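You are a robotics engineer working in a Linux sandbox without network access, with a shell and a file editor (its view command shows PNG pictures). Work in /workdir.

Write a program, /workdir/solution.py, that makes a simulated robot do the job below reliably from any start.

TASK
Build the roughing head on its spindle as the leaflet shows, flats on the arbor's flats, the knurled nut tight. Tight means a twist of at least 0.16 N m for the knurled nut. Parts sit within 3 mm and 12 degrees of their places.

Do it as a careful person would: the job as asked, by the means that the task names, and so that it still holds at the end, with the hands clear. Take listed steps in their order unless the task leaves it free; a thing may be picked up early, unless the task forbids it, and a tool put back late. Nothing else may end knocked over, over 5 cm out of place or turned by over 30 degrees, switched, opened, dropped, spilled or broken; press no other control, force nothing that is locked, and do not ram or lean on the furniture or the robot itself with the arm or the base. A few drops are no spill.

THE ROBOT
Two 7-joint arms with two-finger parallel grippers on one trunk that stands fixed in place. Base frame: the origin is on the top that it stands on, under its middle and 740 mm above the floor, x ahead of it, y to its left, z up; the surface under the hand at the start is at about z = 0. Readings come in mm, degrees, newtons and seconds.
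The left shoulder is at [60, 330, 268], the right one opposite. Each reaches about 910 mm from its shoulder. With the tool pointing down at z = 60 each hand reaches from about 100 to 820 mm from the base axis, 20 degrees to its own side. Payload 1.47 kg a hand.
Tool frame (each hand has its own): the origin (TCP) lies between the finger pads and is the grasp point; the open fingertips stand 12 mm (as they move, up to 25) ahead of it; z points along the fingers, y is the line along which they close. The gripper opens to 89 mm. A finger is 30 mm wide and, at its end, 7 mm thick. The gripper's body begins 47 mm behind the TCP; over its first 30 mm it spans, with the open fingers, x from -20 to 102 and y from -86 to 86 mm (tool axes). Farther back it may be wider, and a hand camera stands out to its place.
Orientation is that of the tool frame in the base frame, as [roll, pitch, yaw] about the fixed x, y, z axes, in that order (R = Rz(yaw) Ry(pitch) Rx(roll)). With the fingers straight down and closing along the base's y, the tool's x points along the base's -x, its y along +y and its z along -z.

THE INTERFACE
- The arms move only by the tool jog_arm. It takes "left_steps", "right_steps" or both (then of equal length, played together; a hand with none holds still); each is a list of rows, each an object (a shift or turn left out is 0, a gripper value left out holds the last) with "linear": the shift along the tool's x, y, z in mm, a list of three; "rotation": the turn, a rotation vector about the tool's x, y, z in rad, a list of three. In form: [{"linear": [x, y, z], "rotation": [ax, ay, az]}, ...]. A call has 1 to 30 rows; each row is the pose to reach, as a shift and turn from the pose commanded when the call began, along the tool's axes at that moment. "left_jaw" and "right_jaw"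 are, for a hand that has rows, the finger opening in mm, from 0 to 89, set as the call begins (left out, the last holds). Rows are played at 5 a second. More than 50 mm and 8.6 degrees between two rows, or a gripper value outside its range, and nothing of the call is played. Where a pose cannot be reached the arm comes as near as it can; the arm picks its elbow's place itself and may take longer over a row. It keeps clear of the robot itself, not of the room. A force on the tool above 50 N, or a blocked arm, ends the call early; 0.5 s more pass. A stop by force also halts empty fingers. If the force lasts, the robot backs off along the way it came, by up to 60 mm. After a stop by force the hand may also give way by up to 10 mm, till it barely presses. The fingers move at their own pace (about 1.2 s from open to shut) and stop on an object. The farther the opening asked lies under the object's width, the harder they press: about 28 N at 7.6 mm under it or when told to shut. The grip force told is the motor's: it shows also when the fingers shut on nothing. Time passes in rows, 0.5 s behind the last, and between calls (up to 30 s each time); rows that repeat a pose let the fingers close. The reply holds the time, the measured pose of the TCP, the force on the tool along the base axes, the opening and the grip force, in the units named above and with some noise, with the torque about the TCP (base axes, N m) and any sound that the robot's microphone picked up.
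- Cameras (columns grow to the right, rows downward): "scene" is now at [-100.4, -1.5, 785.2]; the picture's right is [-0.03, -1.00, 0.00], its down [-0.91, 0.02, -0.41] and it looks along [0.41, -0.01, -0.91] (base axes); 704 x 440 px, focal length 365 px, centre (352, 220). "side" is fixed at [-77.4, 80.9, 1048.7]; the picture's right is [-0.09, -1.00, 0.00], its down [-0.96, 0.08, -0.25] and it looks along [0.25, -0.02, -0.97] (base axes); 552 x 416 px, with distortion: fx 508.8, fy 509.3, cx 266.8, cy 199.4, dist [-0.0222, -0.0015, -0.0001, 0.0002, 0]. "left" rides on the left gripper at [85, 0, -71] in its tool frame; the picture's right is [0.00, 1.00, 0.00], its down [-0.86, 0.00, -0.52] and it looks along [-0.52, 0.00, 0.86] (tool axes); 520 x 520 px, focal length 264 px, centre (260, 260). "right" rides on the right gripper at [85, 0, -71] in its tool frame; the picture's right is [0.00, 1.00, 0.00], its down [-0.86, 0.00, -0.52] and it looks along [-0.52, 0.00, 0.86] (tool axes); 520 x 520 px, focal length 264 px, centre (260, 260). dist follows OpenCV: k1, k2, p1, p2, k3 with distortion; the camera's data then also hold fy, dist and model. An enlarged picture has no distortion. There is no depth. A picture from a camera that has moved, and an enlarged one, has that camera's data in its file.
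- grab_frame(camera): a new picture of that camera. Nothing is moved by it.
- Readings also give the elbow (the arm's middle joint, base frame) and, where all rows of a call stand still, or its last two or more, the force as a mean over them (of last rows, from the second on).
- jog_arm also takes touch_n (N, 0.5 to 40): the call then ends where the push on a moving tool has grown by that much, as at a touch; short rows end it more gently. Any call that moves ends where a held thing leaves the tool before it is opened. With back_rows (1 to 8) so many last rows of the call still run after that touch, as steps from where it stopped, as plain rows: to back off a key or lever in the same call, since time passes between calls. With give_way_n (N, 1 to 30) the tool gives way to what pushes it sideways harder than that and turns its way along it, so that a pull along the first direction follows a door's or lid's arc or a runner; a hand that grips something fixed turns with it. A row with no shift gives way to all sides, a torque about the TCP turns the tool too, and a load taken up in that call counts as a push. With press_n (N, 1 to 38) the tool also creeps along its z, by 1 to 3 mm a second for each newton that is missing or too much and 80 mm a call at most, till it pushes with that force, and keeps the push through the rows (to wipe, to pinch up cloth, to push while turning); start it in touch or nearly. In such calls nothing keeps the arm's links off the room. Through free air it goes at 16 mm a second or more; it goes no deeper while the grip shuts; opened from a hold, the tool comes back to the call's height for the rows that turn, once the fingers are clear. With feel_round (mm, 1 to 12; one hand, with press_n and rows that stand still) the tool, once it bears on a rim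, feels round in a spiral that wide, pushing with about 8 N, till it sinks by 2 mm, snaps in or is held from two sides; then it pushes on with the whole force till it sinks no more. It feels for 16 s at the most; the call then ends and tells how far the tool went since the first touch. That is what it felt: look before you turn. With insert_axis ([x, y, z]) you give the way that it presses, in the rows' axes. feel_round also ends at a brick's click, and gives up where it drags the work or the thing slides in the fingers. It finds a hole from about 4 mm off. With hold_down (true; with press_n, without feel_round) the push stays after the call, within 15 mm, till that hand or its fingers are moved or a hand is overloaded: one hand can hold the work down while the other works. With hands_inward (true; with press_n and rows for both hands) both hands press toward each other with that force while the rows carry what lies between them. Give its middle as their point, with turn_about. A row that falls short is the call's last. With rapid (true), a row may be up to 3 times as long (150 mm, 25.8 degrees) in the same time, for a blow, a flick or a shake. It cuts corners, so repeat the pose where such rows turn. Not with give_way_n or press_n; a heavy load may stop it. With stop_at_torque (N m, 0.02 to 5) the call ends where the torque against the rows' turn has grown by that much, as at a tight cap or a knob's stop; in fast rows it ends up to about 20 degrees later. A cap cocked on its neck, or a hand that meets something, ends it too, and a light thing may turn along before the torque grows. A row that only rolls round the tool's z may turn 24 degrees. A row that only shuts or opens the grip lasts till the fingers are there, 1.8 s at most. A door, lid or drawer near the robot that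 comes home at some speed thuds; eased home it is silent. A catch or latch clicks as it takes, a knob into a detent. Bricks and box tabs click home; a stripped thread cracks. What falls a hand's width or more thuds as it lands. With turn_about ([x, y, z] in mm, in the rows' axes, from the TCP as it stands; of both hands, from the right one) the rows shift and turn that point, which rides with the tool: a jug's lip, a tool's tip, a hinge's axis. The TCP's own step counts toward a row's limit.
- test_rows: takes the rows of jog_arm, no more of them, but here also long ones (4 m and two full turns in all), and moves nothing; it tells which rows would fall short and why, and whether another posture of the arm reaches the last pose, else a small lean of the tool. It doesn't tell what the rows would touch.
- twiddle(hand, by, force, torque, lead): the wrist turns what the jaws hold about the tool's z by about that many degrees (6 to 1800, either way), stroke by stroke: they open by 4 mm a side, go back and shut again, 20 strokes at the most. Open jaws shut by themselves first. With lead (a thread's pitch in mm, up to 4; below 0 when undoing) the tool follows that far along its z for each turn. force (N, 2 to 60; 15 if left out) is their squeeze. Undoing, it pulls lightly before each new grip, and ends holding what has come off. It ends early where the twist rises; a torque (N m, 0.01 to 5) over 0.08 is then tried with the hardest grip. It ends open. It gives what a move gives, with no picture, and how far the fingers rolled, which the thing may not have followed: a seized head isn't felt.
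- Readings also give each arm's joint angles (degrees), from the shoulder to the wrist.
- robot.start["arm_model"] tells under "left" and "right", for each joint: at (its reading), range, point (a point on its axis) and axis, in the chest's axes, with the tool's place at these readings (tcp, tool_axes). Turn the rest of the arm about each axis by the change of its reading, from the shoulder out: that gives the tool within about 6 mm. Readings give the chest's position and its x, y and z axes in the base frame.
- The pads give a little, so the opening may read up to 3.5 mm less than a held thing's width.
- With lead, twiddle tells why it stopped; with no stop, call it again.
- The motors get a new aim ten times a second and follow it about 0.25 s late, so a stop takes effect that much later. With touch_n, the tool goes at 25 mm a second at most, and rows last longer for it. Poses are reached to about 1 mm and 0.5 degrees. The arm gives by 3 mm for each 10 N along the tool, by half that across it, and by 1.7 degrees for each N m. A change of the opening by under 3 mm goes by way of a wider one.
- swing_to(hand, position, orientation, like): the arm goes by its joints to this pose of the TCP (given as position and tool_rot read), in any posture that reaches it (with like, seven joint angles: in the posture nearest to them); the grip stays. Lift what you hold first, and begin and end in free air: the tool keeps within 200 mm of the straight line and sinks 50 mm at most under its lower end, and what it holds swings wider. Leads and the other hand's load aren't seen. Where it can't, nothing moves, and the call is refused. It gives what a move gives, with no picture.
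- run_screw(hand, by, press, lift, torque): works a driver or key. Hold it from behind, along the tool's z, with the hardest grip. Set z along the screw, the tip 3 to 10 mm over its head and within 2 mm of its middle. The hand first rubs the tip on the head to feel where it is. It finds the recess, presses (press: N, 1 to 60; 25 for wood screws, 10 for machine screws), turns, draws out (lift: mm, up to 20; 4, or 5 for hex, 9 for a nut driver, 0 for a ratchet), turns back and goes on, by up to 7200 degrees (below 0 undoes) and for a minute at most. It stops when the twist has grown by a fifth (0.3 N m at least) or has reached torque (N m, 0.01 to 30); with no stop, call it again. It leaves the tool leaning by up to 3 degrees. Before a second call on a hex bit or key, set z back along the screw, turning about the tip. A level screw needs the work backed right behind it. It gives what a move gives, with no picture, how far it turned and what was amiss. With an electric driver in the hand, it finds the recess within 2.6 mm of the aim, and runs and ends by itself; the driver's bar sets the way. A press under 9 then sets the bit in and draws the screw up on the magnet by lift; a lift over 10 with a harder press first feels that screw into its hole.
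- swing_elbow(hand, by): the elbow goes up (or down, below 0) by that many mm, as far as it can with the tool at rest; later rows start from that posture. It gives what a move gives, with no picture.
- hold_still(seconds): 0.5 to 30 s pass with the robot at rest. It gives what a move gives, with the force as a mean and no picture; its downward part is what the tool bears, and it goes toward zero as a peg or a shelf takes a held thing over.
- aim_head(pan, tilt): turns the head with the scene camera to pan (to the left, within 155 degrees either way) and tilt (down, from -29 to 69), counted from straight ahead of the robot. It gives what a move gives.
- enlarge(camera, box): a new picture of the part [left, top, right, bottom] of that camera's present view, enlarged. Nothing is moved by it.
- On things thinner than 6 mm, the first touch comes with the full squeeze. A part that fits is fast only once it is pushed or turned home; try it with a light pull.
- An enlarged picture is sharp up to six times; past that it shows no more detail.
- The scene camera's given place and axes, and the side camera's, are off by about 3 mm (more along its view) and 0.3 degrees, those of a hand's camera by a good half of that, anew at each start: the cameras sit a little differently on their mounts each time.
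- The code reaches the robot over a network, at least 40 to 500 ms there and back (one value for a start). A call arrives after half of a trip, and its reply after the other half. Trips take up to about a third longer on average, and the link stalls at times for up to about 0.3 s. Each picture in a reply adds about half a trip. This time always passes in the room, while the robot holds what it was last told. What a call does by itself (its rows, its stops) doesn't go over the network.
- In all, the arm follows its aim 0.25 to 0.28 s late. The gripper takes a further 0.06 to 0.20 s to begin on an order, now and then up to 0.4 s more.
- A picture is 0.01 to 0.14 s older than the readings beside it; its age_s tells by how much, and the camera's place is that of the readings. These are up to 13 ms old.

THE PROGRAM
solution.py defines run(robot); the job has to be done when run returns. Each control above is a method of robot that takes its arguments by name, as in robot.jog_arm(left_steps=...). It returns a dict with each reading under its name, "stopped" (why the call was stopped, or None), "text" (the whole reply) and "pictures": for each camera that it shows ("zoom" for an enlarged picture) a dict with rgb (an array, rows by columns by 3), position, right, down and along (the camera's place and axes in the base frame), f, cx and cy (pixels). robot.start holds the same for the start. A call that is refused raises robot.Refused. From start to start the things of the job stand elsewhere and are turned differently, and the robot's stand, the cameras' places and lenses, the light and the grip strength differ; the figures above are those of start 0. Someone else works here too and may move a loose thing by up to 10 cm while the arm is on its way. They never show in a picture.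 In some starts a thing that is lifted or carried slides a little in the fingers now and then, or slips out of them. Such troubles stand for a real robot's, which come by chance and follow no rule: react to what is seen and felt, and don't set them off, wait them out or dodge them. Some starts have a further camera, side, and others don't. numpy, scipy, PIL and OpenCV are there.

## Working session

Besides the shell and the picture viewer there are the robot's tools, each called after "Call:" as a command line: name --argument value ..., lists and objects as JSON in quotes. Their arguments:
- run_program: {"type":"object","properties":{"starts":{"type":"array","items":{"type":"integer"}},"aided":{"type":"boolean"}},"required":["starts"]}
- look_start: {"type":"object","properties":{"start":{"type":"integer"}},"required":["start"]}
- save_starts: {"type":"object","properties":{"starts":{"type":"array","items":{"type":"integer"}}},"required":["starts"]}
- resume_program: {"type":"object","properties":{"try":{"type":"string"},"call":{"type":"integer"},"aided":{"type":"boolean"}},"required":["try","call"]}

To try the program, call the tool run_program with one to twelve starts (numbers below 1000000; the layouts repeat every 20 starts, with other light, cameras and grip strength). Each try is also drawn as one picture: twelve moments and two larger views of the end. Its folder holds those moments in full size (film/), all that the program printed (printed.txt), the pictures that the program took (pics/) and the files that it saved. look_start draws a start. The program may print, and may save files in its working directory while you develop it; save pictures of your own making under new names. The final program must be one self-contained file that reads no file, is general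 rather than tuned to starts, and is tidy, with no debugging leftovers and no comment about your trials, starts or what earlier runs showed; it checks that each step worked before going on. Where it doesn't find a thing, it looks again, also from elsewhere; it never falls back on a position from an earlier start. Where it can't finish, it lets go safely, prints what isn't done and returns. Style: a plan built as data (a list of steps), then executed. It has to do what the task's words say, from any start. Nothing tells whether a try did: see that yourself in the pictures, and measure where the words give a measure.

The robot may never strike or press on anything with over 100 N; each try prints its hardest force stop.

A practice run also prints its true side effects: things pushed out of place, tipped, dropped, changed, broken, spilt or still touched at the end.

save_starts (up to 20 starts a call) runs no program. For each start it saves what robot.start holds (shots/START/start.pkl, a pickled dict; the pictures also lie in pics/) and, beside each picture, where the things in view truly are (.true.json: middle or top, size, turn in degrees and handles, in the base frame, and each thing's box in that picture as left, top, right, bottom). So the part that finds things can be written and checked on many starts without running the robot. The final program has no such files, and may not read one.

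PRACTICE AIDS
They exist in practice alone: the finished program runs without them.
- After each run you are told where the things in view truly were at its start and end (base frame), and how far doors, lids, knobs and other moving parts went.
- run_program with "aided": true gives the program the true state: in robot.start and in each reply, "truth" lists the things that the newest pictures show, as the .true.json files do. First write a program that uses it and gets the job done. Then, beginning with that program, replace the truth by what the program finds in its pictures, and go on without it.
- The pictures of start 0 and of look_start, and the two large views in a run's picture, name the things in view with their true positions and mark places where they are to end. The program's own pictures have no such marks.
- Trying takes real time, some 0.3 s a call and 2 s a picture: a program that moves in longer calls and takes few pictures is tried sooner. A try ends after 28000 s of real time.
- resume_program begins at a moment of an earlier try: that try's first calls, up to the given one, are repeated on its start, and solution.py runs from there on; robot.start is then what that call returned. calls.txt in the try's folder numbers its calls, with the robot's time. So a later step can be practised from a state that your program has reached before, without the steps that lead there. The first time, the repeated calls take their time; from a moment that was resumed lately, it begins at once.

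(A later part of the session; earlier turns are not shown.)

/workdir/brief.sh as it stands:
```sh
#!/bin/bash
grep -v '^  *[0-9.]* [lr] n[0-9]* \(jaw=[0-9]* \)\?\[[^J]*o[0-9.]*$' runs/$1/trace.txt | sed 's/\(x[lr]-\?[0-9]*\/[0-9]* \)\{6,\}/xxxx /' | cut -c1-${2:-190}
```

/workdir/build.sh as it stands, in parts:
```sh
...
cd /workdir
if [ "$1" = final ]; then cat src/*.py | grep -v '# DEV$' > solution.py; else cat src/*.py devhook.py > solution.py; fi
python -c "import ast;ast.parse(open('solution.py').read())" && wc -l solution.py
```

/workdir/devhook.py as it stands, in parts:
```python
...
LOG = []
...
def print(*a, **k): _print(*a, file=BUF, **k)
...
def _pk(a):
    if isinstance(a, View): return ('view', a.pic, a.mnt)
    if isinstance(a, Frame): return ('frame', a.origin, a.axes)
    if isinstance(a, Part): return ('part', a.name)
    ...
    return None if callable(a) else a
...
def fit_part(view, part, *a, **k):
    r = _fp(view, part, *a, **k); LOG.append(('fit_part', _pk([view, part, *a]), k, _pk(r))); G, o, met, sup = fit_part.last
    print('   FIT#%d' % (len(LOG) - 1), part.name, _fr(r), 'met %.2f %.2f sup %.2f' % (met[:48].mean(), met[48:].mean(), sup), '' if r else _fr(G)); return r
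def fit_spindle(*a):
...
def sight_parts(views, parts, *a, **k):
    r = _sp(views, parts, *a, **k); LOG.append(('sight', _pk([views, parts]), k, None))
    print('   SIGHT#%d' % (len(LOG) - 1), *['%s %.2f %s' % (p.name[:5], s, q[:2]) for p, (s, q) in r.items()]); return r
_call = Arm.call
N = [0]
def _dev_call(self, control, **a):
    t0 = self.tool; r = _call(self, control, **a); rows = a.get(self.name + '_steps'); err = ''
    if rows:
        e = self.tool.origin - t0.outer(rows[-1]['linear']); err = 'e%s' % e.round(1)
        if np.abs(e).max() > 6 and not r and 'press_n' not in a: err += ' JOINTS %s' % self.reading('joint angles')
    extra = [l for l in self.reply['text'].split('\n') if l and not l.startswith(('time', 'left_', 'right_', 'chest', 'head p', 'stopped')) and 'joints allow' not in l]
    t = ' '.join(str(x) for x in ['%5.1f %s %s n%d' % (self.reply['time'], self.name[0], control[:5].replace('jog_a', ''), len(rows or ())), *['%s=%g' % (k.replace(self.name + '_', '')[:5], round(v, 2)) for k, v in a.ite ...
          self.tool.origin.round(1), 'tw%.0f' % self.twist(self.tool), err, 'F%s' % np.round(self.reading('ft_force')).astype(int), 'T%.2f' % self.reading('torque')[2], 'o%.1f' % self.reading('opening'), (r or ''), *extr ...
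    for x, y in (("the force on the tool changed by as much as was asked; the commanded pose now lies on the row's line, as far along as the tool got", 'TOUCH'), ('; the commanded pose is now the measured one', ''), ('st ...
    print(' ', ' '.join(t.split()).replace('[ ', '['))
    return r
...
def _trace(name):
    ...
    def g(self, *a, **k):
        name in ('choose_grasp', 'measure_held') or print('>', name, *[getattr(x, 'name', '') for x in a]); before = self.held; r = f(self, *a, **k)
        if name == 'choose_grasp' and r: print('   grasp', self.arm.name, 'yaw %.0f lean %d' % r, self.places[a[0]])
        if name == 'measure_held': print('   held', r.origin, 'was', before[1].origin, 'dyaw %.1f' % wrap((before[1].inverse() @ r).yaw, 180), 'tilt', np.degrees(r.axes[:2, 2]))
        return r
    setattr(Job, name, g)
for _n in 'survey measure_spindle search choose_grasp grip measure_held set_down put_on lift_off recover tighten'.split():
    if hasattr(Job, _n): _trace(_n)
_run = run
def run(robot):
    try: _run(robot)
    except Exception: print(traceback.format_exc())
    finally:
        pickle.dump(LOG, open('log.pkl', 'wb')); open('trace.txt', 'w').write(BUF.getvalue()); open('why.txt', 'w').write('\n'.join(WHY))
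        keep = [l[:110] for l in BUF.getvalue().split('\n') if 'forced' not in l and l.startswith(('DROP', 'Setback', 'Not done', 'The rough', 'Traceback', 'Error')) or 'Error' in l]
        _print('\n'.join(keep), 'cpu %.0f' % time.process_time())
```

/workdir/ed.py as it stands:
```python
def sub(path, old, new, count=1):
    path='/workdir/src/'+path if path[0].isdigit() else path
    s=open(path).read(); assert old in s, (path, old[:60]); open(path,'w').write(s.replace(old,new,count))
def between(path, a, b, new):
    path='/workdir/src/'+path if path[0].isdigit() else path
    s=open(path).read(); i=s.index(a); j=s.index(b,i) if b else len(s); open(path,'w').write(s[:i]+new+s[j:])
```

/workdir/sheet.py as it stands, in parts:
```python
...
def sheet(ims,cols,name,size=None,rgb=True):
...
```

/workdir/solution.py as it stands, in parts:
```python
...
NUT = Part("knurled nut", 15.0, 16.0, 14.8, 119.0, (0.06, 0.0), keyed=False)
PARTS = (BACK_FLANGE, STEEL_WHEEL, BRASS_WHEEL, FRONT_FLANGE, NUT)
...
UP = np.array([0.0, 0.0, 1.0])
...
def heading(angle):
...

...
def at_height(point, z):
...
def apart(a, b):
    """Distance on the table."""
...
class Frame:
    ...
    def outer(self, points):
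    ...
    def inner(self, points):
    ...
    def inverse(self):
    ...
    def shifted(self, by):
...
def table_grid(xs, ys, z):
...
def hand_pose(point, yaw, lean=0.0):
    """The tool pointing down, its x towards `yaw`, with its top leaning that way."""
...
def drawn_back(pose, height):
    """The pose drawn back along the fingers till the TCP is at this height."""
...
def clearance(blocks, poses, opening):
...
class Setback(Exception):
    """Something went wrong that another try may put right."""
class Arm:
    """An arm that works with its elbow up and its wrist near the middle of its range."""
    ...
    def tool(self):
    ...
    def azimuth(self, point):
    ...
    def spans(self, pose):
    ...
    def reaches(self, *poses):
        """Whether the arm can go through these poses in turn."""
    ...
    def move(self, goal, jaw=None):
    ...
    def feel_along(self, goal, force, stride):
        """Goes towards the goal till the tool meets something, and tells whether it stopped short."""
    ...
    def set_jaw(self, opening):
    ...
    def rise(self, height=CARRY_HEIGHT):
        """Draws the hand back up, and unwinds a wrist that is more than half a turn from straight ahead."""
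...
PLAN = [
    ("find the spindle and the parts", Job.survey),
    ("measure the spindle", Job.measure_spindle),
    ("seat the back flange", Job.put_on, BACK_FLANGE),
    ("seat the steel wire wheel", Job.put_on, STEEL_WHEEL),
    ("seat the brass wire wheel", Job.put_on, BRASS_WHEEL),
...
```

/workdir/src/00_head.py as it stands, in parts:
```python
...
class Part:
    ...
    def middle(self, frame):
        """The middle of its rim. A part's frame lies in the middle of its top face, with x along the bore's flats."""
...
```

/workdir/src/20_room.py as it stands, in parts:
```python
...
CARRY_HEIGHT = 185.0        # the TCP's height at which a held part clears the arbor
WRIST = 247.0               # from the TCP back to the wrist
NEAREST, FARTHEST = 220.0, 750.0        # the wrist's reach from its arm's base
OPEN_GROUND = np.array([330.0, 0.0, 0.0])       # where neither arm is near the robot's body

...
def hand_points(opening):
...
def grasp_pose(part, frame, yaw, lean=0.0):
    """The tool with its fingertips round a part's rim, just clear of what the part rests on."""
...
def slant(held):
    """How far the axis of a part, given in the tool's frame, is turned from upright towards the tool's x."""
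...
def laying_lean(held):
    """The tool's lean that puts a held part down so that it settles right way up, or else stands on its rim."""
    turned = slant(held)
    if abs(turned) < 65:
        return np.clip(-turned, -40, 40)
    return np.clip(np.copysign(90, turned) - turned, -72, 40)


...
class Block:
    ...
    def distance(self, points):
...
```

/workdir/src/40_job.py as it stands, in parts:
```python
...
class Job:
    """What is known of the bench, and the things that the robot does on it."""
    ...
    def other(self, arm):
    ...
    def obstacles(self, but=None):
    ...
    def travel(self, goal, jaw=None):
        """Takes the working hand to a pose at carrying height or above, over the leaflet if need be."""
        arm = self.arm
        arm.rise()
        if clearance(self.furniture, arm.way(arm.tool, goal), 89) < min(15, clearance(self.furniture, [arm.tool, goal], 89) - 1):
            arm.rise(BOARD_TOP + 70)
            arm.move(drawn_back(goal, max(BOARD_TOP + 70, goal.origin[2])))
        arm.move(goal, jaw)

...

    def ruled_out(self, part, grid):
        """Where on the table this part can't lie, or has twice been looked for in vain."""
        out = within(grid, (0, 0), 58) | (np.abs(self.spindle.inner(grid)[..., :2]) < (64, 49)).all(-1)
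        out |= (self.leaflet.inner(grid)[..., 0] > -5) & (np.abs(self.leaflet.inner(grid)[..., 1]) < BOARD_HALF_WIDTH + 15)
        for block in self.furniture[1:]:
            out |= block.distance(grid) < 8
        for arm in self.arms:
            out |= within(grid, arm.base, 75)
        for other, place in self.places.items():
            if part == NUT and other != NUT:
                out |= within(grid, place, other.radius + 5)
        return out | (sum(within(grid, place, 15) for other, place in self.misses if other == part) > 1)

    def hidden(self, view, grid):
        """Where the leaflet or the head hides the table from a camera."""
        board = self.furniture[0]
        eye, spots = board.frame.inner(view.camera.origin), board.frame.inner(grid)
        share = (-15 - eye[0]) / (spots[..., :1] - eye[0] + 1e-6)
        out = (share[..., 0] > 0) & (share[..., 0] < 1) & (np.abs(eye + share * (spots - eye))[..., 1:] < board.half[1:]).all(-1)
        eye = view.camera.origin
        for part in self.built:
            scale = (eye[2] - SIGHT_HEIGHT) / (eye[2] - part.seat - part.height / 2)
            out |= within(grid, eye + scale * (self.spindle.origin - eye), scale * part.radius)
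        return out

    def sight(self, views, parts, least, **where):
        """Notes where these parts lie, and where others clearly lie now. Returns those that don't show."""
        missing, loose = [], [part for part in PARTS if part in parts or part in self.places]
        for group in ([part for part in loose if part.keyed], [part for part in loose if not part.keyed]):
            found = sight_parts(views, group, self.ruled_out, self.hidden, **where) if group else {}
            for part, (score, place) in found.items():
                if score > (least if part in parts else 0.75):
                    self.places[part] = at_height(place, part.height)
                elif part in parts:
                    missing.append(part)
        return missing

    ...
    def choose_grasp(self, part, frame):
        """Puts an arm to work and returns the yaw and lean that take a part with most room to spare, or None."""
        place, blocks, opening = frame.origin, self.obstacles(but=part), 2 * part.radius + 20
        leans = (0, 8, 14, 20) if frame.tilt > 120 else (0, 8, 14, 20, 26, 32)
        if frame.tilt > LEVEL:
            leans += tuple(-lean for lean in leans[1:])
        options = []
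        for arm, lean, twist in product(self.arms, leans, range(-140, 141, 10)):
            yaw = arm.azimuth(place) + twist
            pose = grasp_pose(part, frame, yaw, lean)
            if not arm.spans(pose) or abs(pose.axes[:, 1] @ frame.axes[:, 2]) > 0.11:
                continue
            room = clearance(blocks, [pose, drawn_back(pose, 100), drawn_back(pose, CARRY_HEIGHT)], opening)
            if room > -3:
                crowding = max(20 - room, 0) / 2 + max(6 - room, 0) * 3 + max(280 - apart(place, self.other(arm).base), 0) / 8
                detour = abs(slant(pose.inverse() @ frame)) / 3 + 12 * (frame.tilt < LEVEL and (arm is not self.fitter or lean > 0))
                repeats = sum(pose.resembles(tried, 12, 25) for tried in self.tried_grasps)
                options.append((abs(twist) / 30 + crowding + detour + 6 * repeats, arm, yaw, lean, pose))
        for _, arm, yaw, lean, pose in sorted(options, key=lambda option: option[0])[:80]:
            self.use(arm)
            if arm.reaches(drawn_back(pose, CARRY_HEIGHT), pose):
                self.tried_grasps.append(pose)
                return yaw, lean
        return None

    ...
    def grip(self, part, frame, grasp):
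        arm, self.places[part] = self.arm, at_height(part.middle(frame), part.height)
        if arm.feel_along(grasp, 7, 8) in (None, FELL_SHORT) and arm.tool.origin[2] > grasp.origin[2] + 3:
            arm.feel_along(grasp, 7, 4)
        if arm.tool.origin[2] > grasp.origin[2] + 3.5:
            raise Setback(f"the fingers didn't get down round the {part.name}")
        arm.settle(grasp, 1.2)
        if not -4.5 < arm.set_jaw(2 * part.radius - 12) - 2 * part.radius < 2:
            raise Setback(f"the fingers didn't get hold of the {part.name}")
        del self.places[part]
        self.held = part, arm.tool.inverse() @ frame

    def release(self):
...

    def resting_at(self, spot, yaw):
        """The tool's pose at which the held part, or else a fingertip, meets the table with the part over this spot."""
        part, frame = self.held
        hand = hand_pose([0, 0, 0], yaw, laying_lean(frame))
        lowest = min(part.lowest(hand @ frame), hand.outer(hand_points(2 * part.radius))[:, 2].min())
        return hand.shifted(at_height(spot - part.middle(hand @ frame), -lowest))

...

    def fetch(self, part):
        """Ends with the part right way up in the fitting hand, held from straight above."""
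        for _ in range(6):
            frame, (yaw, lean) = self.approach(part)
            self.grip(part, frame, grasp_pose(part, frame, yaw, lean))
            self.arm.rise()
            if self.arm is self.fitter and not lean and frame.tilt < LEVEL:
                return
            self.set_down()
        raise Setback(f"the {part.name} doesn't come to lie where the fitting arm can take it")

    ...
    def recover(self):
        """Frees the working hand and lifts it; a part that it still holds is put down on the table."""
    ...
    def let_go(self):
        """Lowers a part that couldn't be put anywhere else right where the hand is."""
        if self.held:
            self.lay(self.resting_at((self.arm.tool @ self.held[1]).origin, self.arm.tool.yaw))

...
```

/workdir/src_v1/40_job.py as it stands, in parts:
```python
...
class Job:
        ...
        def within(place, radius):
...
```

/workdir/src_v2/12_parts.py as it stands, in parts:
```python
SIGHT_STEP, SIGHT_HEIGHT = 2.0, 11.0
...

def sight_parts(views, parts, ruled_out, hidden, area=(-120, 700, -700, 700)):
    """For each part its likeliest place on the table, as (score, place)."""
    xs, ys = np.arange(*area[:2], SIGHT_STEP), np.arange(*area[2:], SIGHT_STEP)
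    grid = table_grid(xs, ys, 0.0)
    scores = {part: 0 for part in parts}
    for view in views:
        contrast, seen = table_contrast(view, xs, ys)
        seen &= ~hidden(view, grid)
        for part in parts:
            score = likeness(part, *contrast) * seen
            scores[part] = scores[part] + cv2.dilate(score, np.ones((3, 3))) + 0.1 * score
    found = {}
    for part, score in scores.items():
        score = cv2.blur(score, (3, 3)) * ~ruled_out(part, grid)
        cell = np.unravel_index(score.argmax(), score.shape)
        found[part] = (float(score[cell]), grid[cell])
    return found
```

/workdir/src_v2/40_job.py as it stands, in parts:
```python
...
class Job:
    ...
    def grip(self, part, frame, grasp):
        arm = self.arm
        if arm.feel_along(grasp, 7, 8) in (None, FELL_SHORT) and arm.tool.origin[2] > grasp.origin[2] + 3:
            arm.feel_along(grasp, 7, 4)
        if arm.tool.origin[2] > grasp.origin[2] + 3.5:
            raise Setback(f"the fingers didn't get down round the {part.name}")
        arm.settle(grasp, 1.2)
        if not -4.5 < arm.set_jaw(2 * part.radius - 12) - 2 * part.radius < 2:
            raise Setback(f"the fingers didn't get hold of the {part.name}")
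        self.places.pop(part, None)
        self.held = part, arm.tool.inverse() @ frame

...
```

```bash
cd /workdir && python - <<'E'
from ed import *
sub('40_job.py',"        arm, self.places[part] = self.arm, at_height(part.middle(frame), part.height)\n","        arm = self.arm\n")
sub('40_job.py','del self.places[part]\n        self.held','self.places.pop(part, None)\n        self.held')
sub('devhook.py',"_call = Arm.call\n","""_ft = fit_tumbled_part
TRUTH = {}
def fit_tumbled_part(views, part, place):
    r = _ft(views, part, place); t = TRUTH.get(part.name); LOG.append(('tumbled', _pk([views, part, place]), {'truth': t}, _pk(r)))
    m, g = fit_tumbled_part.last[0]
    print('TUMBLED#%d' % (len(LOG) - 1), part.name[:5], 'm%.2f' % m, g.outer([0, 0, -part.height / 2]).round(), 'tilt %.0f' % g.tilt, t and (t['centre'], t['tilt']), '' if r else 'NONE'); return r
_look = Arm.look
def _dev_look(self, *a):
    robot = self.robot
    class R:
        def __getattr__(_, name):
            def f(**k):
                r = getattr(robot, name)(**k); t = r.get('truth') or []
                TRUTH.clear(); TRUTH.update({x['name']: x for x in (t['things'] if isinstance(t, dict) else t)}); return r
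            return f
    self.robot = R()
    try: return _look(self, *a)
    finally: self.robot = robot
Arm.look = _dev_look
_call = Arm.call
""")
sub('devhook.py',"('DROP', 'Setback'","('DROP', 'TUMBLED', 'Setback'")
sub('devhook.py',"'met %.2f %.2f sup %.2f' % (met[:48].mean(), met[48:].mean(), sup),","'met %.2f %.2f sup %.2f' % (met[:48].mean(), met[48:].mean(), sup), '' if part.keyed else 'collar %.2f' % getattr(fit_part, 'collar', -1),")
sub('devhook.py',"print('   grasp', self.arm.name, 'yaw %.0f lean %d' % r, self.places[a[0]])","print('   grasp', self.arm.name, 'yaw %.0f lean %d' % r, a[1].origin, 'tilt %.0f' % a[1].tilt)")
sub('devhook.py',"if np.abs(e).max() > 6 and not r and 'press_n' not in a: err","if np.abs(e).max() > 6 and not r and 'press_n' not in a or self.tool.axes[2, 2] > -0.6: err")
E
cat > exp_toss.py <<'E'

def _toss(self, part, k):
    rng = np.random.default_rng(int(abs(self.robot.start['left_position'][1]) * 10) + k + SEED)
    self.fetch(part); arm = self.arm; print('DROP ok at %.0f s' % arm.reply['time'])
    for _ in range(200):
        p = self.spindle.origin + rng.uniform(*RANGE) * heading(rng.uniform(0, 360))
        pose = hand_pose(at_height(p, rng.uniform(*HEIGHT)), arm.azimuth(p) + rng.uniform(-90, 90), rng.uniform(-40, 40))
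        if p[0] > 150 and arm.spans(pose) and min(apart(p, a.base) for a in self.arms) > 230 and self.leaflet.inner(p)[0] < -90 \
                and clearance(self.obstacles(), [pose, drawn_back(pose, 185)], 70) > 15 and arm.reaches(drawn_back(pose, 185), pose): break
    else: return
    self.travel(drawn_back(pose, 185)); arm.move(pose); arm.set_jaw(2 * part.radius + 10); arm.set_jaw(2 * part.radius - 12)
    self.recover()
    t = TRUTH.get(part.name); print('DROP', part.name[:5], p[:2].round(), '->', t and (t['centre'], t['tilt']))
def _plan(parts):
    PLAN[2:] = [('toss', _toss, part, k) for k, part in enumerate(parts)] + [('fetch', Job.fetch, parts[-1])]
ATTEMPTS = 3
E
./build.sh; cat exp_toss.py >> solution.py; echo "SEED = 0; RANGE = (100, 220); HEIGHT = (90, 185); _plan([NUT] * 5)" >> solution.py; python -m cProfile -s tottime t13.py | head -22 | cut -c1-130
```

```text
1484 solution.py
13.2 [(np.float64(0.22), 88, array([374.,  64.,  13.])), (np.float64(0.2), 160, array([373.,  62.,  10.])), (np.float64(0.2), 141,
13.6 [(np.float64(0.61), 153, array([ 244., -166.,   14.])), (np.float64(0.59), 153, array([ 244., -166.,   14.])), (np.float64(0.
14.5 [(np.float64(0.54), 179, array([156., -97.,   6.])), (np.float64(0.54), 179, array([156., -97.,   6.])), (np.float64(0.53), 1
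8.5 [(np.float64(0.62), 0, array([ 135., -310.,    5.])), (np.float64(0.62), 0, array([ 135., -310.,    5.])), (np.float64(0.56), 
         2479485 function calls (2461297 primitive calls) in 52.727 seconds

   Ordered by: internal time

   ncalls  tottime  percall  cumtime  percall filename:lineno(function)
     2692   16.298    0.006   16.298    0.006 {remap}
       16   13.462    0.841   31.205    1.950 14_edges.py:39(edge_support)
    57232    1.964    0.000    2.006    0.000 00_head.py:103(outer)
    45719    1.427    0.000    1.427    0.000 {method 'reduce' of 'numpy.ufunc' objects}
    26974    1.233    0.000    1.233    0.000 00_head.py:69(turn)
    27648    1.206    0.000    1.996    0.000 10_view.py:16(pixels)
    12922    0.912    0.000    8.072    0.001 14_edges.py:74(misfit)
    30608    0.858    0.000    0.885    0.000 00_head.py:106(inner)
     1548    0.789    0.001    3.145    0.002 16_fit.py:63(solid_outline)
    12922    0.665    0.000    0.862    0.000 _index_tricks_impl.py:344(__getitem__)
     4380    0.495    0.000    0.495    0.000 16_fit.py:77(<genexpr>)
    12986    0.441    0.000    6.296    0.000 14_edges.py:70(gaps)
       24    0.409    0.017    0.409    0.017 {GaussianBlur}
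```

Call:
run_program --starts '[42,46,49]' --aided true

```text
start 42: the program ran to its end; ended at 354 s after 200 calls; force stops 0; side effects: none; picture: runs/024_start42/film.png
truly, at the start (base frame, mm): back flange middle [373.0, -53.0, 6.0], turned -94.0 degrees; steel wire wheel middle [342.0, -282.0, 7.0], turned -32.0 degrees; brass wire wheel middle [164.0, -134.0, 7.0], turned 104.0 degrees; front flange middle [283.0, -492.0, 6.0], turned -8.0 degrees; knurled nut middle [386.0, -464.0, 8.0], turned -155.0 degrees; leaflet middle [570.0, -42.0, 133.0], turned -86.0 degrees; parts bin middle [600.0, -600.0, 35.0], turned -87.0 degrees
truly, at the end (base frame, mm): back flange middle [373.0, -53.0, 6.0], turned -94.0 degrees; steel wire wheel middle [342.0, -282.0, 7.0], turned -32.0 degrees; brass wire wheel middle [164.0, -134.0, 7.0], turned 104.0 degrees; front flange middle [283.0, -492.0, 6.0], turned -8.0 degrees; knurled nut middle [148.0, -321.0, 8.0], turned 174.0 degrees
DROP ok at 67 s
DROP knurl [160. -43.] -> ([236.0, 121.0, 8.0], 0)
DROP ok at 156 s
DROP knurl [227. -57.] -> ([148.0, -321.0, 8.0], 0)
Setback: the fingers didn't get down round the knurled nut
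Setback: the left hand didn't get to its place: the arm fell short
Setback: the fingers didn't get down round the knurled nut
Not done: toss; toss; toss; fetch cpu 112

start 46: the program ran to its end; ended at 1505 s after 690 calls; force stops 0; side effects: rh nut is still touched; rh nut was dropped, not set down; picture: runs/024_start46/film.png
truly, at the start (base frame, mm): back flange middle [374.0, 162.0, 6.0], turned -33.0 degrees; steel wire wheel middle [289.0, 21.0, 7.0], turned -82.0 degrees; brass wire wheel middle [172.0, 251.0, 7.0], turned 56.0 degrees; front flange middle [264.0, 310.0, 6.0], turned -142.0 degrees; knurled nut middle [376.0, -15.0, 8.0], turned 1.0 degrees; leaflet middle [556.0, 184.0, 133.0], turned -88.0 degrees
truly, at the end (base frame, mm): back flange middle [405.0, 85.0, 6.0], turned -23.0 degrees; steel wire wheel middle [289.0, 20.0, 7.0], turned -81.0 degrees; brass wire wheel middle [165.0, 250.0, 7.0], turned 55.0 degrees; front flange middle [264.0, 310.0, 6.0], turned -142.0 degrees; knurled nut middle [352.0, 329.0, 168.0], turned -157.0 degrees; leaflet middle [556.0, 184.0, 133.0], turned -88.0 degrees
DROP ok at 74 s
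DROP knurl [251.  27.] -> ([380.0, 31.0, 8.0], 0)
DROP ok at 107 s
DROP knurl [315. 335.] -> ([329.0, 517.0, 8.0], 0)
DROP ok at 204 s
DROP knurl [278.  -1.] -> ([217.0, 44.0, 8.0], 180)
TUMBLED#27 knurl m0.56 [217.  44.   9.] tilt 177 ([217.0, 44.0, 8.0], 180) 
TUMBLED#33 knurl m0.36 [357. 313.  15.] tilt 91 ([357.0, 313.0, 14.0], 90) 
TUMBLED#39 knurl m0.35 [355. 315.  15.] tilt 90 ([355.0, 316.0, 14.0], 90) 
DROP ok at 459 s
DROP knurl [235.  63.] -> ([315.0, 95.0, 14.0], 90)
TUMBLED#50 knurl m0.40 [316.  94.  14.] tilt 90 ([315.0, 95.0, 14.0], 90) 
TUMBLED#56 knurl m0.37 [172.  78.  15.] tilt 90 ([171.0, 78.0, 14.0], 90) 
TUMBLED#66 knurl m0.39 [170.  77.  14.] tilt 90 ([169.0, 78.0, 14.0], 90) 
TUMBLED#80 knurl m0.39 [170.  79.  14.] tilt 90 ([169.0, 79.0, 14.0], 90) 
TUMBLED#90 knurl m0.21 [172.  82.  15.] tilt 89 ([170.0, 78.0, 14.0], 90) 
Setback: no hand gets a clear view of the knurled nut
TUMBLED#124 knurl m0.36 [186.  16.  15.] tilt 90 ([186.0, 17.0, 14.0], 90) 
Setback: no hand gets a clear view of the knurled nut
TUMBLED#155 knurl m0.37 [187.  16.  16.] tilt 90 ([186.0, 17.0, 14.0], 90) 
DROP ok at 1378 s
DROP knurl [349. 291.] -> ([210.0, 250.0, 8.0], 180)
TUMBLED#166 knurl m0.57 [210. 250.  11.] tilt 178 ([210.0, 250.0, 8.0], 180) 
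The roughing head is built and its nut is tight. cpu 399

start 49: the program ran to its end; ended at 684 s after 384 calls; force stops 0; side effects: none; picture: runs/024_start49/film.png
truly, at the start (base frame, mm): back flange middle [246.0, 129.0, 6.0], turned -106.0 degrees; steel wire wheel middle [318.0, -13.0, 7.0], turned 31.0 degrees; brass wire wheel middle [136.0, 2.0, 7.0], turned -6.0 degrees; front flange middle [95.0, -173.0, 6.0], turned 160.0 degrees; knurled nut middle [287.0, -449.0, 8.0], turned 35.0 degrees; leaflet middle [536.0, 38.0, 133.0], turned -87.0 degrees
truly, at the end (base frame, mm): back flange middle [246.0, 129.0, 6.0], turned -106.0 degrees; steel wire wheel middle [318.0, -13.0, 7.0], turned 31.0 degrees; brass wire wheel middle [136.0, 2.0, 7.0], turned -6.0 degrees; front flange middle [95.0, -173.0, 6.0], turned 160.0 degrees; knurled nut middle [328.0, -246.0, 8.0], turned 133.0 degrees
DROP ok at 69 s
DROP knurl [ 304. -184.] -> ([324.0, -158.0, 8.0], 180)
TUMBLED#13 knurl m0.55 [ 323. -157.    8.] tilt 180 ([324.0, -158.0, 8.0], 180) 
Setback: the part slipped out of the fingers
Setback: the part slipped out of the fingers
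DROP ok at 231 s
DROP knurl [165.  32.] -> ([168.0, 122.0, 8.0], 180)
TUMBLED#33 knurl m0.56 [168. 123.   8.] tilt 180 ([168.0, 122.0, 8.0], 180) 
TUMBLED#41 knurl m0.52 [207. -23.   8.] tilt 180 ([207.0, -24.0, 8.0], 180) 
TUMBLED#47 knurl m0.34 [ 356. -223.   14.] tilt 90 ([356.0, -223.0, 14.0], 90) 
DROP ok at 473 s
Setback: the part slipped out of the fingers
TUMBLED#74 knurl m0.36 [ 343. -122.   15.] tilt 90 ([343.0, -123.0, 14.0], 90) 
DROP ok at 675 s
Setback: the part slipped out of the fingers
Not done: toss; toss; toss; fetch cpu 195
```

```bash
cd /workdir && awk '/TUMBLED#27/,/TUMBLED#66/' runs/024_start46/trace.txt | sed 's/\(x[lr]-\?[0-9]*\/[0-9]* \)\{6,\}/xxxx /' | cut -c1-185 | grep -v '^  *[0-9.]* [lr] n[0-9]* \(jaw=[0-9]* \)\?\[[^J]*o[0-9.]*$' | cut -c1-175
```

```text
TUMBLED#27 knurl m0.56 [217.  44.   9.] tilt 177 ([217.0, 44.0, 8.0], 180) 
   grasp left yaw -41 lean 20 [217.1   44.83   1.32] tilt 177
> grip knurled nut  
  264.0 l n7 touch=7 [221.3 39. 29. ] tw20 e[-0.9 -1.1 -1.1] F[0 0 0] T-0.02 o50.0
> set_down
  275.6 l n16 [340. 437.4 184.9] tw-105 e[-2. 1.1 -0.1] JOINTS [-0.4, 21.7, -57.8, 127.5, 48.0, 113.4, -165.0] F[0 0 -1] T0.00 o29.4
  277.5 l n5 [355.1 335.6 48.8] tw-84 e[1.7 0.5 1.8] JOINTS [-4.5, 31.8, -35.0, 138.4, 62.8, 94.2, -175.3] F[1 0 -2] T0.01 o29.4
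  280.2 l n10 touch=4 [353.1 334.7 27.2] tw-84 e[-0.3 -0.4 6.2] JOINTS [-18.6, 32.2, -20.4, 137.8, 60.3, 87.0, -175.0] F[1 0 1] T0.00 o29.4 STOP 9: TOUCH
  282.8 l n3 jaw=46 [353.2 334.8 27.1] tw-84 e[0.1 0.1 -0.1] JOINTS [-18.6, 32.2, -20.4, 137.8, 60.3, 87.0, -175.0] F[1 0 0] T-0.02 o45.4
  285.4 l n5 [341.3 431.6 182.2] tw-103 e[-1.3 -1.3 -2.8] JOINTS [-25.6, 13.4, -29.4, 129.3, 43.6, 105.2, -158.4] F[-1 0 0] T0.00 o45.4
   grasp left yaw -4 lean 0 [355.13 311.54  16.  ] tilt 0
   SIGHT#28 back  0.90 [377.13 169.54] steel 0.29 [205.13 413.54] brass 0.00 [205.13 413.54] front 1.06 [265.13 311.54]
   SIGHT#29 knurl 0.33 [367.13 305.54]
   FIT#30 knurled nut None met 0.48 0.59 sup 0.58 collar 0.04 [361.55 309.77  17.9 ] yaw 0.2 tilt [-1.7   1.76]
   SIGHT#31 back  0.76 [375.13 161.54] steel 0.05 [217.13 405.54] brass 0.00 [217.13 405.54] front 1.07 [267.13 309.54]
   SIGHT#32 knurl 0.35 [369.13 307.54]
TUMBLED#33 knurl m0.36 [357. 313.  15.] tilt 91 ([357.0, 313.0, 14.0], 90) 
   grasp right yaw 95 lean -14 [358.39 304.7   15.29] tilt 91
> grip knurled nut  
  339.0 r n7 touch=7 [360.7 303.4 30.8] tw30 e[2.6 -2.1 -1.7] F[1 0 -1] T0.00 o50.1
> set_down
  351.9 r n9 touch=4 [351.4 309. 31.9] tw-0 e[-1.6 0.5 1. ] F[0 0 2] T-0.02 o28.0
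  366.5 r n2 [277.1 -634.4 480.5] tw-1 e[-0.7 6.7 0.5] JOINTS [-35.5, -13.5, -14.9, 88.2, -3.8, 104.7, 4.0] F[0 0 0] T-0.05 o45.9
   grasp left yaw -33 lean 0 [353.87 312.45  16.  ] tilt 0
   SIGHT#34 back  0.52 [373.87 164.45] steel 0.01 [339.87 196.45] brass 0.00 [265.87 308.45] front 1.06 [265.87 310.45]
   SIGHT#35 knurl 0.35 [357.87 304.45]
   FIT#36 knurled nut None met 0.27 0.59 sup 0.56 collar 0.04 [359.83 309.68  15.53] yaw 0.1 tilt [-0.91 -1.49]
   SIGHT#37 back  0.89 [377.87 162.45] steel 0.01 [341.87 218.45] brass 0.00 [211.87 264.45] front 1.06 [267.87 308.45]
   SIGHT#38 knurl 0.38 [359.87 304.45]
TUMBLED#39 knurl m0.35 [355. 315.  15.] tilt 90 ([355.0, 316.0, 14.0], 90) 
   grasp right yaw 65 lean -26 [351.83 307.81  15.44] tilt 90
> grip knurled nut  
  415.2 r n7 touch=7 [351.8 306.2 32.4] tw-0 e[1.3 1.3 0.7] F[0 0 -1] T0.00 o50.1
> set_down
  431.3 r n8 touch=4 [193.4 24.8 32.6] tw-29 e[-0.4 0.2 4.7] F[-1 0 -1] T0.04 o27.5
   grasp left yaw -68 lean 0 [185.12  17.67  16.  ] tilt 0
   SIGHT#40 back  0.02 [289.12  27.67] steel 1.05 [289.12  17.67] brass 0.00 [ 47.12 133.67] front 0.00 [213.12 165.67]
   SIGHT#41 knurl 0.93 [191.12  25.67]
   FIT#42 knurled nut [189.13  21.77  15.67] yaw -0.0 tilt [-0.24  0.3 ] met 0.92 1.00 sup 1.51 collar 0.04 
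> grip knurled nut  
  454.5 l n6 touch=7 [189.7 20.9 31. ] tw-1 e[0.5 -0.7 2.9] F[0 0 0] T0.00 o49.4
DROP ok at 459 s
  466.9 l n3 jaw=40 [234. 63. 141.2] tw90 e[0.1 -0.1 0.2] F[0 -1 0] T0.00 o39.8 heard: thud
> recover
   SIGHT#43 back  0.02 [289.3  24.4] steel 1.06 [291.3  18.4] brass 0.00 [287.3  14.4] front 0.00 [289.3  14.4]
   SIGHT#44 knurl 0.35 [317.3  86.4]
DROP knurl [235.  63.] -> ([315.0, 95.0, 14.0], 90)
   grasp left yaw -93 lean 0 [317.3  86.4  16. ] tilt 0
   SIGHT#45 back  0.90 [373.3 160.4] steel 1.01 [291.3  18.4] brass 0.00 [289.3  16.4] front 0.00 [405.3 206.4]
   SIGHT#46 knurl 0.49 [319.3  90.4]
   FIT#47 knurled nut None met 0.17 0.59 sup 0.81 collar 0.04 [314.61  83.98  15.48] yaw 0.0 tilt [-1.    2.34]
   SIGHT#48 back  0.90 [375.3 158.4] steel 1.02 [291.3  20.4] brass 0.00 [175.3 234.4] front 0.00 [405.3 206.4]
   SIGHT#49 knurl 0.38 [319.3  90.4]
TUMBLED#50 knurl m0.40 [316.  94.  14.] tilt 90 ([315.0, 95.0, 14.0], 90) 
   grasp left yaw -92 lean -14 [315.72 101.94  14.46] tilt 90
> grip knurled nut  
  514.2 l n7 touch=7 [314. 99.6 32.5] tw-50 e[-1.7 -1.6 0.9] F[0 0 0] T0.00 o49.9
> set_down
  526.4 l n8 touch=4 [171.8 84.1 33.8] tw-31 e[0.9 -0. 2.9] F[0 0 -1] T-0.01 o27.8
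   grasp left yaw -86 lean 0 [171.3   79.11  16.  ] tilt 0
   SIGHT#51 back  0.00 [287.3   17.11] steel 0.92 [289.3   19.11] brass 0.00 [291.3   21.11] front 0.01 [167.3  221.11]
   SIGHT#52 knurl 0.40 [173.3   83.11]
   FIT#53 knurled nut None met 0.40 0.53 sup 0.65 collar 0.04 [174.03  72.61  15.01] yaw -0.5 tilt [ 1.12 -1.13]
   SIGHT#54 back  0.00 [287.3   17.11] steel 0.89 [289.3   19.11] brass 0.01 [177.3  231.11] front 0.00 [165.3  221.11]
   SIGHT#55 knurl 0.52 [173.3   73.11]
TUMBLED#56 knurl m0.37 [172.  78.  15.] tilt 90 ([171.0, 78.0, 14.0], 90) 
xr10/26 xr10/20 xr10/32    grasp right yaw 85 lean 14 [172.43  85.77  14.72] tilt 90
> grip knurled nut  
  579.5 r n7 touch=7 [172.9 86.5 31.9] tw10 e[0.7 1.5 0. ] F[1 0 0] T0.00 o50.0
> set_down
  591.4 r n9 touch=4 [171.7 84.7 33.4] tw-0 e[0.3 1. 0.8] F[-1 0 0] T0.00 o27.4 STOP 9: TOUCH
   grasp left yaw -36 lean 0 [170.59  80.03  16.  ] tilt 0
   SIGHT#57 back  0.00 [112.59 228.03] steel 0.06 [280.59  26.03] brass 0.00 [168.59 222.03] front 0.00 [176.59 222.03]
   SIGHT#58 knurl 0.40 [118.59 218.03]
   grasp left yaw -22 lean 32 [118.59 218.03  16.  ] tilt 0
   SIGHT#59 back  0.00 [240.59 240.03] steel 0.01 [240.59 242.03] brass 0.97 [172.59 250.03] front 0.01 [170.59 256.03]
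   SIGHT#60 knurl 0.81 [172.59  88.03]
   grasp left yaw -115 lean 0 [172.59  88.03  16.  ] tilt 0
   SIGHT#61 back  0.01 [288.59  28.03] steel 0.70 [290.59  18.03] brass 0.00 [160.59 236.03] front 0.00 [170.59 218.03]
   SIGHT#62 knurl 0.35 [174.59  82.03]
   FIT#63 knurled nut None met 0.67 0.31 sup 0.71 collar 0.04 [169.51  76.6   17.66] yaw 0.1 tilt [0.49 2.25]
   SIGHT#64 back  0.01 [288.59  28.03] steel 0.84 [290.59  18.03] brass 0.00 [170.59 230.03] front 0.00 [174.59 220.03]
   SIGHT#65 knurl 0.50 [174.59  82.03]
TUMBLED#66 knurl m0.39 [170.  77.  14.] tilt 90 ([169.0, 78.0, 14.0], 90) 
```

```bash
cd /workdir && ./brief.sh 024_start42 170 | awk '/148.0, -321/,0' | grep -v SIGHT | head -30;  ./brief.sh 024_start49 170 | awk '/TUMBLED#33/,/TUMBLED#47/' | grep -v SIGHT | head -30; python - <<'E'
from ld import *
ims=[cv2.imread('start0/pics/000_scene.png')[...,::-1],cv2.imread('runs/024_start42/film.png')[600:,:640,::-1]]
sheet(ims,2,'a')
E
```

```text
DROP knurl [227. -57.] -> ([148.0, -321.0, 8.0], 0)
   grasp right yaw 53 lean 0 [331.6 -80.7  16. ] tilt 0
   grasp right yaw -89 lean 0 [ 317.6 -230.7   16. ] tilt 0
   grasp right yaw 83 lean 0 [ 395.6 -108.7   16. ] tilt 0
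xxxx > search 
   grasp right yaw 5 lean 32 [ 150. -322.   16.] tilt 0
   FIT#31 knurled nut [ 148.85 -320.92   16.43] yaw 0.0 tilt [-0.29 -0.05] met 1.00 1.00 sup 1.44 collar 0.05 
> grip knurled nut  
  258.8 r n8 touch=7 [164.3 -320.3 45.7] tw-0 e[10.3 0.2 15.5] JOINTS [-33.7, -29.3, 47.6, 172.5, 22.4, 64.2, -17.7] F[0 0 1] T0.01 o49.9 right hand out of reach, approac
  259.7 r n5 touch=7 [164.4 -320.3 45.8] tw-0 e[10.4 0.2 15.6] JOINTS [-33.7, -29.3, 47.6, 172.5, 22.4, 64.2, -17.7] F[0 0 0] T-0.01 o49.9 right hand out of reach, approa
Setback: the fingers didn't get down round the knurled nut
  261.4 r n3 jaw=61.9 [164.4 -320.3 45.8] tw-0 e[0. 0. 0.] F[-1 0 1] T-0.02 o61.9
xr-0/32 xr-9/32 xr9/32   267.8 r n13 [280. -643.2 479. ] tw0 e[2. -1.9 -1. ] F[0 -1 0] T0.01 o61.9
xl90/20    grasp left yaw 8 lean 26 [ 146. -320.   16.] tilt 0
  276.9 l n3 [197.9 -311.5 132.7] tw85 e[27.1 2.7 52.6] JOINTS [-84.8, -58.9, 127.9, 61.3, 65.5, 92.2, 55.6] F[1 1 0] T0.00 o50.0 left hand out of reach, approached as fa
  278.6 l n2 [197.7 -310.8 131.7] tw85 e[26.9 3.4 51.6] JOINTS [-85.5, -57.9, 130.1, 61.8, 63.6, 91.0, 55.9] F[1 0 0] T0.02 o50.0 left hand out of reach, approached as fa
Setback: the left hand didn't get to its place: the arm fell short
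xl90/20 xl90/26 xl90/14 xl89/32 > search 
   grasp right yaw 6 lean 32 [ 150. -320.   16.] tilt 0
   FIT#40 knurled nut [ 148.83 -320.77   16.54] yaw 0.0 tilt [-0.28 -0.05] met 1.00 1.00 sup 1.42 collar 0.07 
> grip knurled nut  
  345.5 r n8 touch=7 [164.1 -318.9 48.2] tw0 e[10.3 1.3 18. ] JOINTS [-33.2, -30.2, 48.0, 172.4, 22.8, 65.1, -18.7] F[0 0 0] T-0.03 o50.0 right hand out of reach, approac
  347.1 r n6 touch=7 [163.2 -318.4 48.1] tw0 e[9.4 1.8 17.9] JOINTS [-32.8, -30.4, 47.9, 172.5, 23.1, 65.3, -18.7] F[0 0 0] T-0.01 o50.0 right hand out of reach, approach
Setback: the fingers didn't get down round the knurled nut
Not done: toss; toss; toss; fetch
TUMBLED#33 knurl m0.56 [168. 123.   8.] tilt 180 ([168.0, 122.0, 8.0], 180) 
   grasp left yaw -62 lean 20 [167.88 122.83  -0.15] tilt 180
> grip knurled nut  
  291.6 l n7 touch=7 [171.7 116.3 29.3] tw-0 e[0.7 -0.6 -0.2] F[0 0 1] T0.03 o50.2
> set_down
xl122/71 Setback: there is no room to put the knurled nut down
> set_down
xl122/71 Setback: there is no room to put the knurled nut down
> set_down
xl122/71 Setback: there is no room to put the knurled nut down
> set_down
xl122/71 Setback: there is no room to put the knurled nut down
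  305.5 l n24 touch=4 [189.1 79.2 114.8] tw0 e[-0.7 -0.7 -0.3] F[0 0 0] T0.03 o29.8
  306.6 l n24 touch=4 [189.3 80.2 114.3] tw0 e[5.8 -11.7 69.4] JOINTS [-99.0, 46.2, 149.3, 177.7, -40.6, 30.3, 25.3] F[0 0 0] T0.00 o29.8 left hand out of reach, approach
   grasp right yaw 72 lean 0 [193.2   71.95  16.  ] tilt 0
   grasp right yaw 104 lean 0 [211.2  -22.05  16.  ] tilt 0
   FIT#38 knurled nut None met 0.48 1.00 sup 1.15 collar 0.60 [207.14 -22.89  17.32] yaw 0.1 tilt [ 0.9  -0.03]
TUMBLED#41 knurl m0.52 [207. -23.   8.] tilt 180 ([207.0, -24.0, 8.0], 180) 
   grasp right yaw 104 lean 20 [207.36 -23.23   0.47] tilt 180
> grip knurled nut  
  362.8 r n7 touch=7 [207.7 -16.4 31.2] tw39 e[2. 0.3 1.1] F[0 -1 0] T0.01 o49.6
> set_down
  372.9 r n15 [380.9 -340. 183.5] tw102 e[-1.8 3.2 -1.5] JOINTS [24.4, 26.5, -64.1, 125.5, 52.9, 115.4, -164.8] F[-1 0 0] T-0.03 o30.0
  375.2 r n4 [366.2 -245.4 47.8] tw85 e[1.4 -2.2 0.3] JOINTS [24.0, 37.4, -45.2, 135.3, 68.5, 100.2, -175.2] F[1 1 0] T-0.02 o30.0
  377.9 r n9 touch=4 [364.5 -243. 24.6] tw84 e[-0.3 0.2 3.1] JOINTS [11.9, 36.2, -31.8, 134.7, 66.5, 92.3, -175.3] F[0 -1 4] T0.08 o30.0 STOP 9: TOUCH
  379.6 r n3 jaw=46 [364.5 -242.9 24.5] tw84 e[0. 0.1 -0.1] JOINTS [11.9, 36.2, -31.8, 134.8, 66.5, 92.3, -175.3] F[0 0 0] T-0.03 o46.0
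  381.4 r n5 [384.4 -343.4 184.4] tw103 e[2.1 -1.8 -0.6] JOINTS [7.0, 17.9, -44.2, 125.6, 48.3, 107.8, -158.9] F[1 0 -1] T0.01 o46.0
   grasp right yaw 20 lean 0 [ 359.78 -219.5    16.  ] tilt 0
   FIT#44 knurled nut None met 0.35 0.66 sup 0.56 collar 0.60 [ 359.53 -224.27   16.53] yaw 0.2 tilt [ 1.21 -4.65]
TUMBLED#47 knurl m0.34 [ 356. -223.   14.] tilt 90 ([356.0, -223.0, 14.0], 90) 
```

View /workdir/v/a.png

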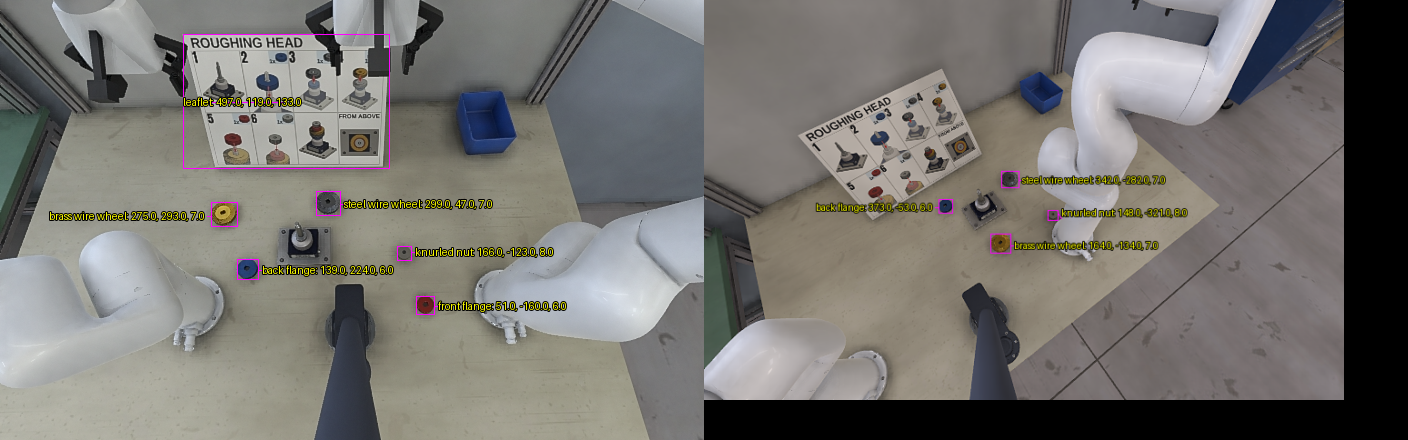

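```bash
cd /workdir && python - <<'E'
from ed import *
sub('12_parts.py','def sight_parts(views, parts, ruled_out, hidden,','def sight_parts(views, parts, chances, hidden,')
sub('12_parts.py','* ~ruled_out(part, grid)','* chances(part, grid)')
between('40_job.py','    def ruled_out(self','        out = within(grid, (0, 0), 58)','''    def chances(self, part, grid):
        """Weights for the table: more where the part last lay, none where it can't lie or was twice looked for in vain."""
''')
sub('40_job.py','''        return out | (sum(within(grid, place, 15) for other, place in self.misses if other == part) > 1)
''','''        misses = sum(within(grid, place, 15) for other, place in self.misses if other == part)
        stays = within(grid, self.places[part], 20) if part in self.places else 0
        return ~out * (misses < 2) * (1 + stays) / (1 + misses)
''')
sub('40_job.py','self.ruled_out, self.hidden','self.chances, self.hidden')
sub('40_job.py','Where the leaflet or the head hides the table from a camera.','Where the leaflet, the spindle or the robot hides the table from a camera.')
between('40_job.py','        eye = view.camera.origin\n','    def sight(self','''        eye, middle = view.camera.origin, self.spindle.origin
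        posts = [(middle, 30, 36), (middle, 22, 60), ((20, 0), 45, 145)] + [(arm.base, 50, 330) for arm in self.arms]
        for place, radius, top in posts + [(middle, part.radius, part.seat + part.height / 2) for part in self.built]:
            ray = (eye - grid)[..., :2] * min((top - SIGHT_HEIGHT) / (eye[2] - SIGHT_HEIGHT), 1)
            share = np.clip(((place[:2] - grid[..., :2]) * ray).sum(-1) / ((ray * ray).sum(-1) + 1e-6), 0, 1)
            out |= within(grid[..., :2] + share[..., None] * ray, place, radius)
        return out

''')
sub('40_job.py','''        leans = (0, 8, 14, 20) if frame.tilt > 120 else (0, 8, 14, 20, 26, 32)
''','''        leans = (0, 8, 14, 20) if frame.tilt > 120 else (0, 8, 14, 20, 26, 32, 38)
''')
between('40_job.py','                crowding = max(20','                repeats =','''                crowding = max(20 - room, 0) / 2 + max(6 - room, 0) * 3 + max(280 - apart(place, self.other(arm).base), 0) / 8 \\
                    + max(250 - apart(pose.outer([0, 0, -WRIST]), arm.base), 0) / 3
                askew = abs(slant(pose.inverse() @ frame))
                detour = askew / 3 + 20 * (askew > MOST_SLANT) + 12 * (frame.tilt < LEVEL and (arm is not self.fitter or lean > 0))
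''')
sub('20_room.py','abs(turned) < 65:','abs(turned) <= MOST_SLANT:')
sub('20_room.py','OPEN_GROUND =','MOST_SLANT = 66.0           # of a held part that the hand can still lay flat\nOPEN_GROUND =')
between('40_job.py','    def resting_at(self','    def fetch(','''    def resting_at(self, spot, hand):
        """The hand, moved to where the held part or else a fingertip meets the table with the part over this spot."""
        part, frame = self.held
        lowest = min(part.lowest(hand @ frame), hand.outer(hand_points(2 * part.radius))[:, 2].min())
        return hand.shifted(at_height(spot - part.middle(hand @ frame), -lowest))

    def lay(self, pose):
        """Lowers the held part to the table and lets go."""
        arm, (part, frame) = self.arm, self.held
        for _ in range(2):
            if arm.tool.origin[2] > pose.origin[2] + 1.5:
                arm.feel_along(pose.shifted(-UP * 1.0), 4, 3)
        self.places[part] = at_height(part.middle(arm.tool @ frame), part.height)
        self.release()
        arm.rise()

    def free_spots(self, part, blocks):
        """The roomiest spots that the fitting arm can reach from straight above, with their room."""
        spots = [(min(block.distance(spot) for block in blocks) - part.radius, spot)
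                 for spot in table_grid(np.arange(160, 560, 30.0), np.arange(-360, 361, 30.0), 0.0).reshape(-1, 3)
                 if 270 < apart(spot, self.fitter.base) < 650 and self.leaflet.inner(spot)[0] < -90
                 and min(apart(spot, arm.base) for arm in self.arms) > 260 and apart(spot, self.spindle.origin) < 330]
        return sorted(spots, key=lambda spot: -spot[0])[:80]

    def set_down(self):
        """Puts the held part on a free spot: flat if the hand can lean far enough, else on its rim for a second grasp."""
        arm, (part, frame) = self.arm, self.held
        lean, blocks, options = laying_lean(frame), self.obstacles(but=part), []
        twists = range(-90, 91, 30) if lean > -45 else (-115, -100, -85, 85, 100, 115)
        for (room, spot), twist in product(self.free_spots(part, blocks), twists):
            yaw = arm.azimuth(spot) + twist
            poses = [self.resting_at(spot, hand_pose(spot, yaw, lean))]
            if abs(slant(frame)) > MOST_SLANT:
                poses.append(grasp_pose(part, poses[0] @ frame, yaw, np.copysign(32, slant(frame))))
            if arm.spans(poses[0]):
                space = min(clearance(blocks, [pose, drawn_back(pose, 100), drawn_back(pose, CARRY_HEIGHT)], 2 * part.radius + 20)
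                            + 10 * number for number, pose in enumerate(poses))
                if space > 5:
                    options.append((apart(spot, arm.tool.origin) / 20 + abs(twist) / 30 - min(room, 50) - min(space, 30), poses[0]))
        for _, pose in sorted(options, key=lambda option: option[0])[:40]:
            if arm.reaches(drawn_back(pose, CARRY_HEIGHT), pose):
                self.travel(drawn_back(pose, CARRY_HEIGHT))
                arm.move(drawn_back(pose, pose.origin[2] + 25))
                return self.lay(pose)
        raise Setback(f"there is no room to put the {part.name} down")

''')
sub('40_job.py',"self.lay(self.resting_at((self.arm.tool @ self.held[1]).origin, self.arm.tool.yaw))","self.lay(self.resting_at((self.arm.tool @ self.held[1]).origin, self.arm.tool))")
# dev: truth from every reply
between('devhook.py','_look = Arm.look','_call = Arm.call','''class Spy:
    def __init__(self, robot): self._r, self.start, self.Refused = robot, robot.start, robot.Refused
    def __getattr__(self, name):
        def f(**k):
            r = getattr(self._r, name)(**k); t = r.get('truth') or []
            if name in ('enlarge', 'grab_frame'):
                SEEN.clear(); SEEN.update({x['name']: x for x in (t['things'] if isinstance(t, dict) else t)}); TRUTH.update(SEEN)
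            return r
        return f
SEEN = {}
''')
sub('devhook.py','try: _run(robot)','try: _run(Spy(robot))')
sub('devhook.py',"LOG.append(('sight', _pk([views, parts]), k, None))","LOG.append(('sight', _pk([views, parts]), k, dict(SEEN)))")
sub('devhook.py',"*['%s %.2f %s' % (p.name[:5], s, q[:2]) for p, (s, q) in r.items()]","*['%s %.2f %s%s' % (p.name[:5], s, q[:2].round(), ' WRONG %s' % [SEEN[p.name]['centre'], SEEN[p.name]['tilt']] if p.name in SEEN and apart(SEEN[p.name]['centre'], q) > 20 and s > 0.1 else '') for p, (s, q) in r.items()]")
sub('devhook.py',"for _n in 'survey","_oi = Job.__init__\ndef _job_init(self, robot): _oi(self, robot); JOB.append(self)\nJOB = []; Job.__init__ = _job_init\nfor _n in 'survey")
sub('devhook.py',"k, dict(SEEN)))","dict(k, state=pickle.dumps(_pk([JOB[0].spindle, JOB[0].leaflet, JOB[0].built, list(JOB[0].places), list(JOB[0].places.values())]))), dict(SEEN)))")
E
cat >> exp_toss.py <<'E'
def _full(discs, nuts):
    steps = []
    for k, part in enumerate(PARTS):
        steps += [('toss', _toss, part, 10 * k + n) for n in range(nuts if part == NUT else discs)] + [PLAN[2 + k]]
    PLAN[2:7] = steps
E
sed -i 's/ATTEMPTS = 3/ATTEMPTS = 4/; s/    self.recover()/    TRUTH.pop(part.name, 0); self.recover(); self.head_view()/' exp_toss.py
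./build.sh; cat exp_toss.py >> solution.py; echo "SEED = 0; RANGE = (100, 220); HEIGHT = (120, 185); _full(1, 3)" >> solution.py
```

```text
1501 solution.py
```

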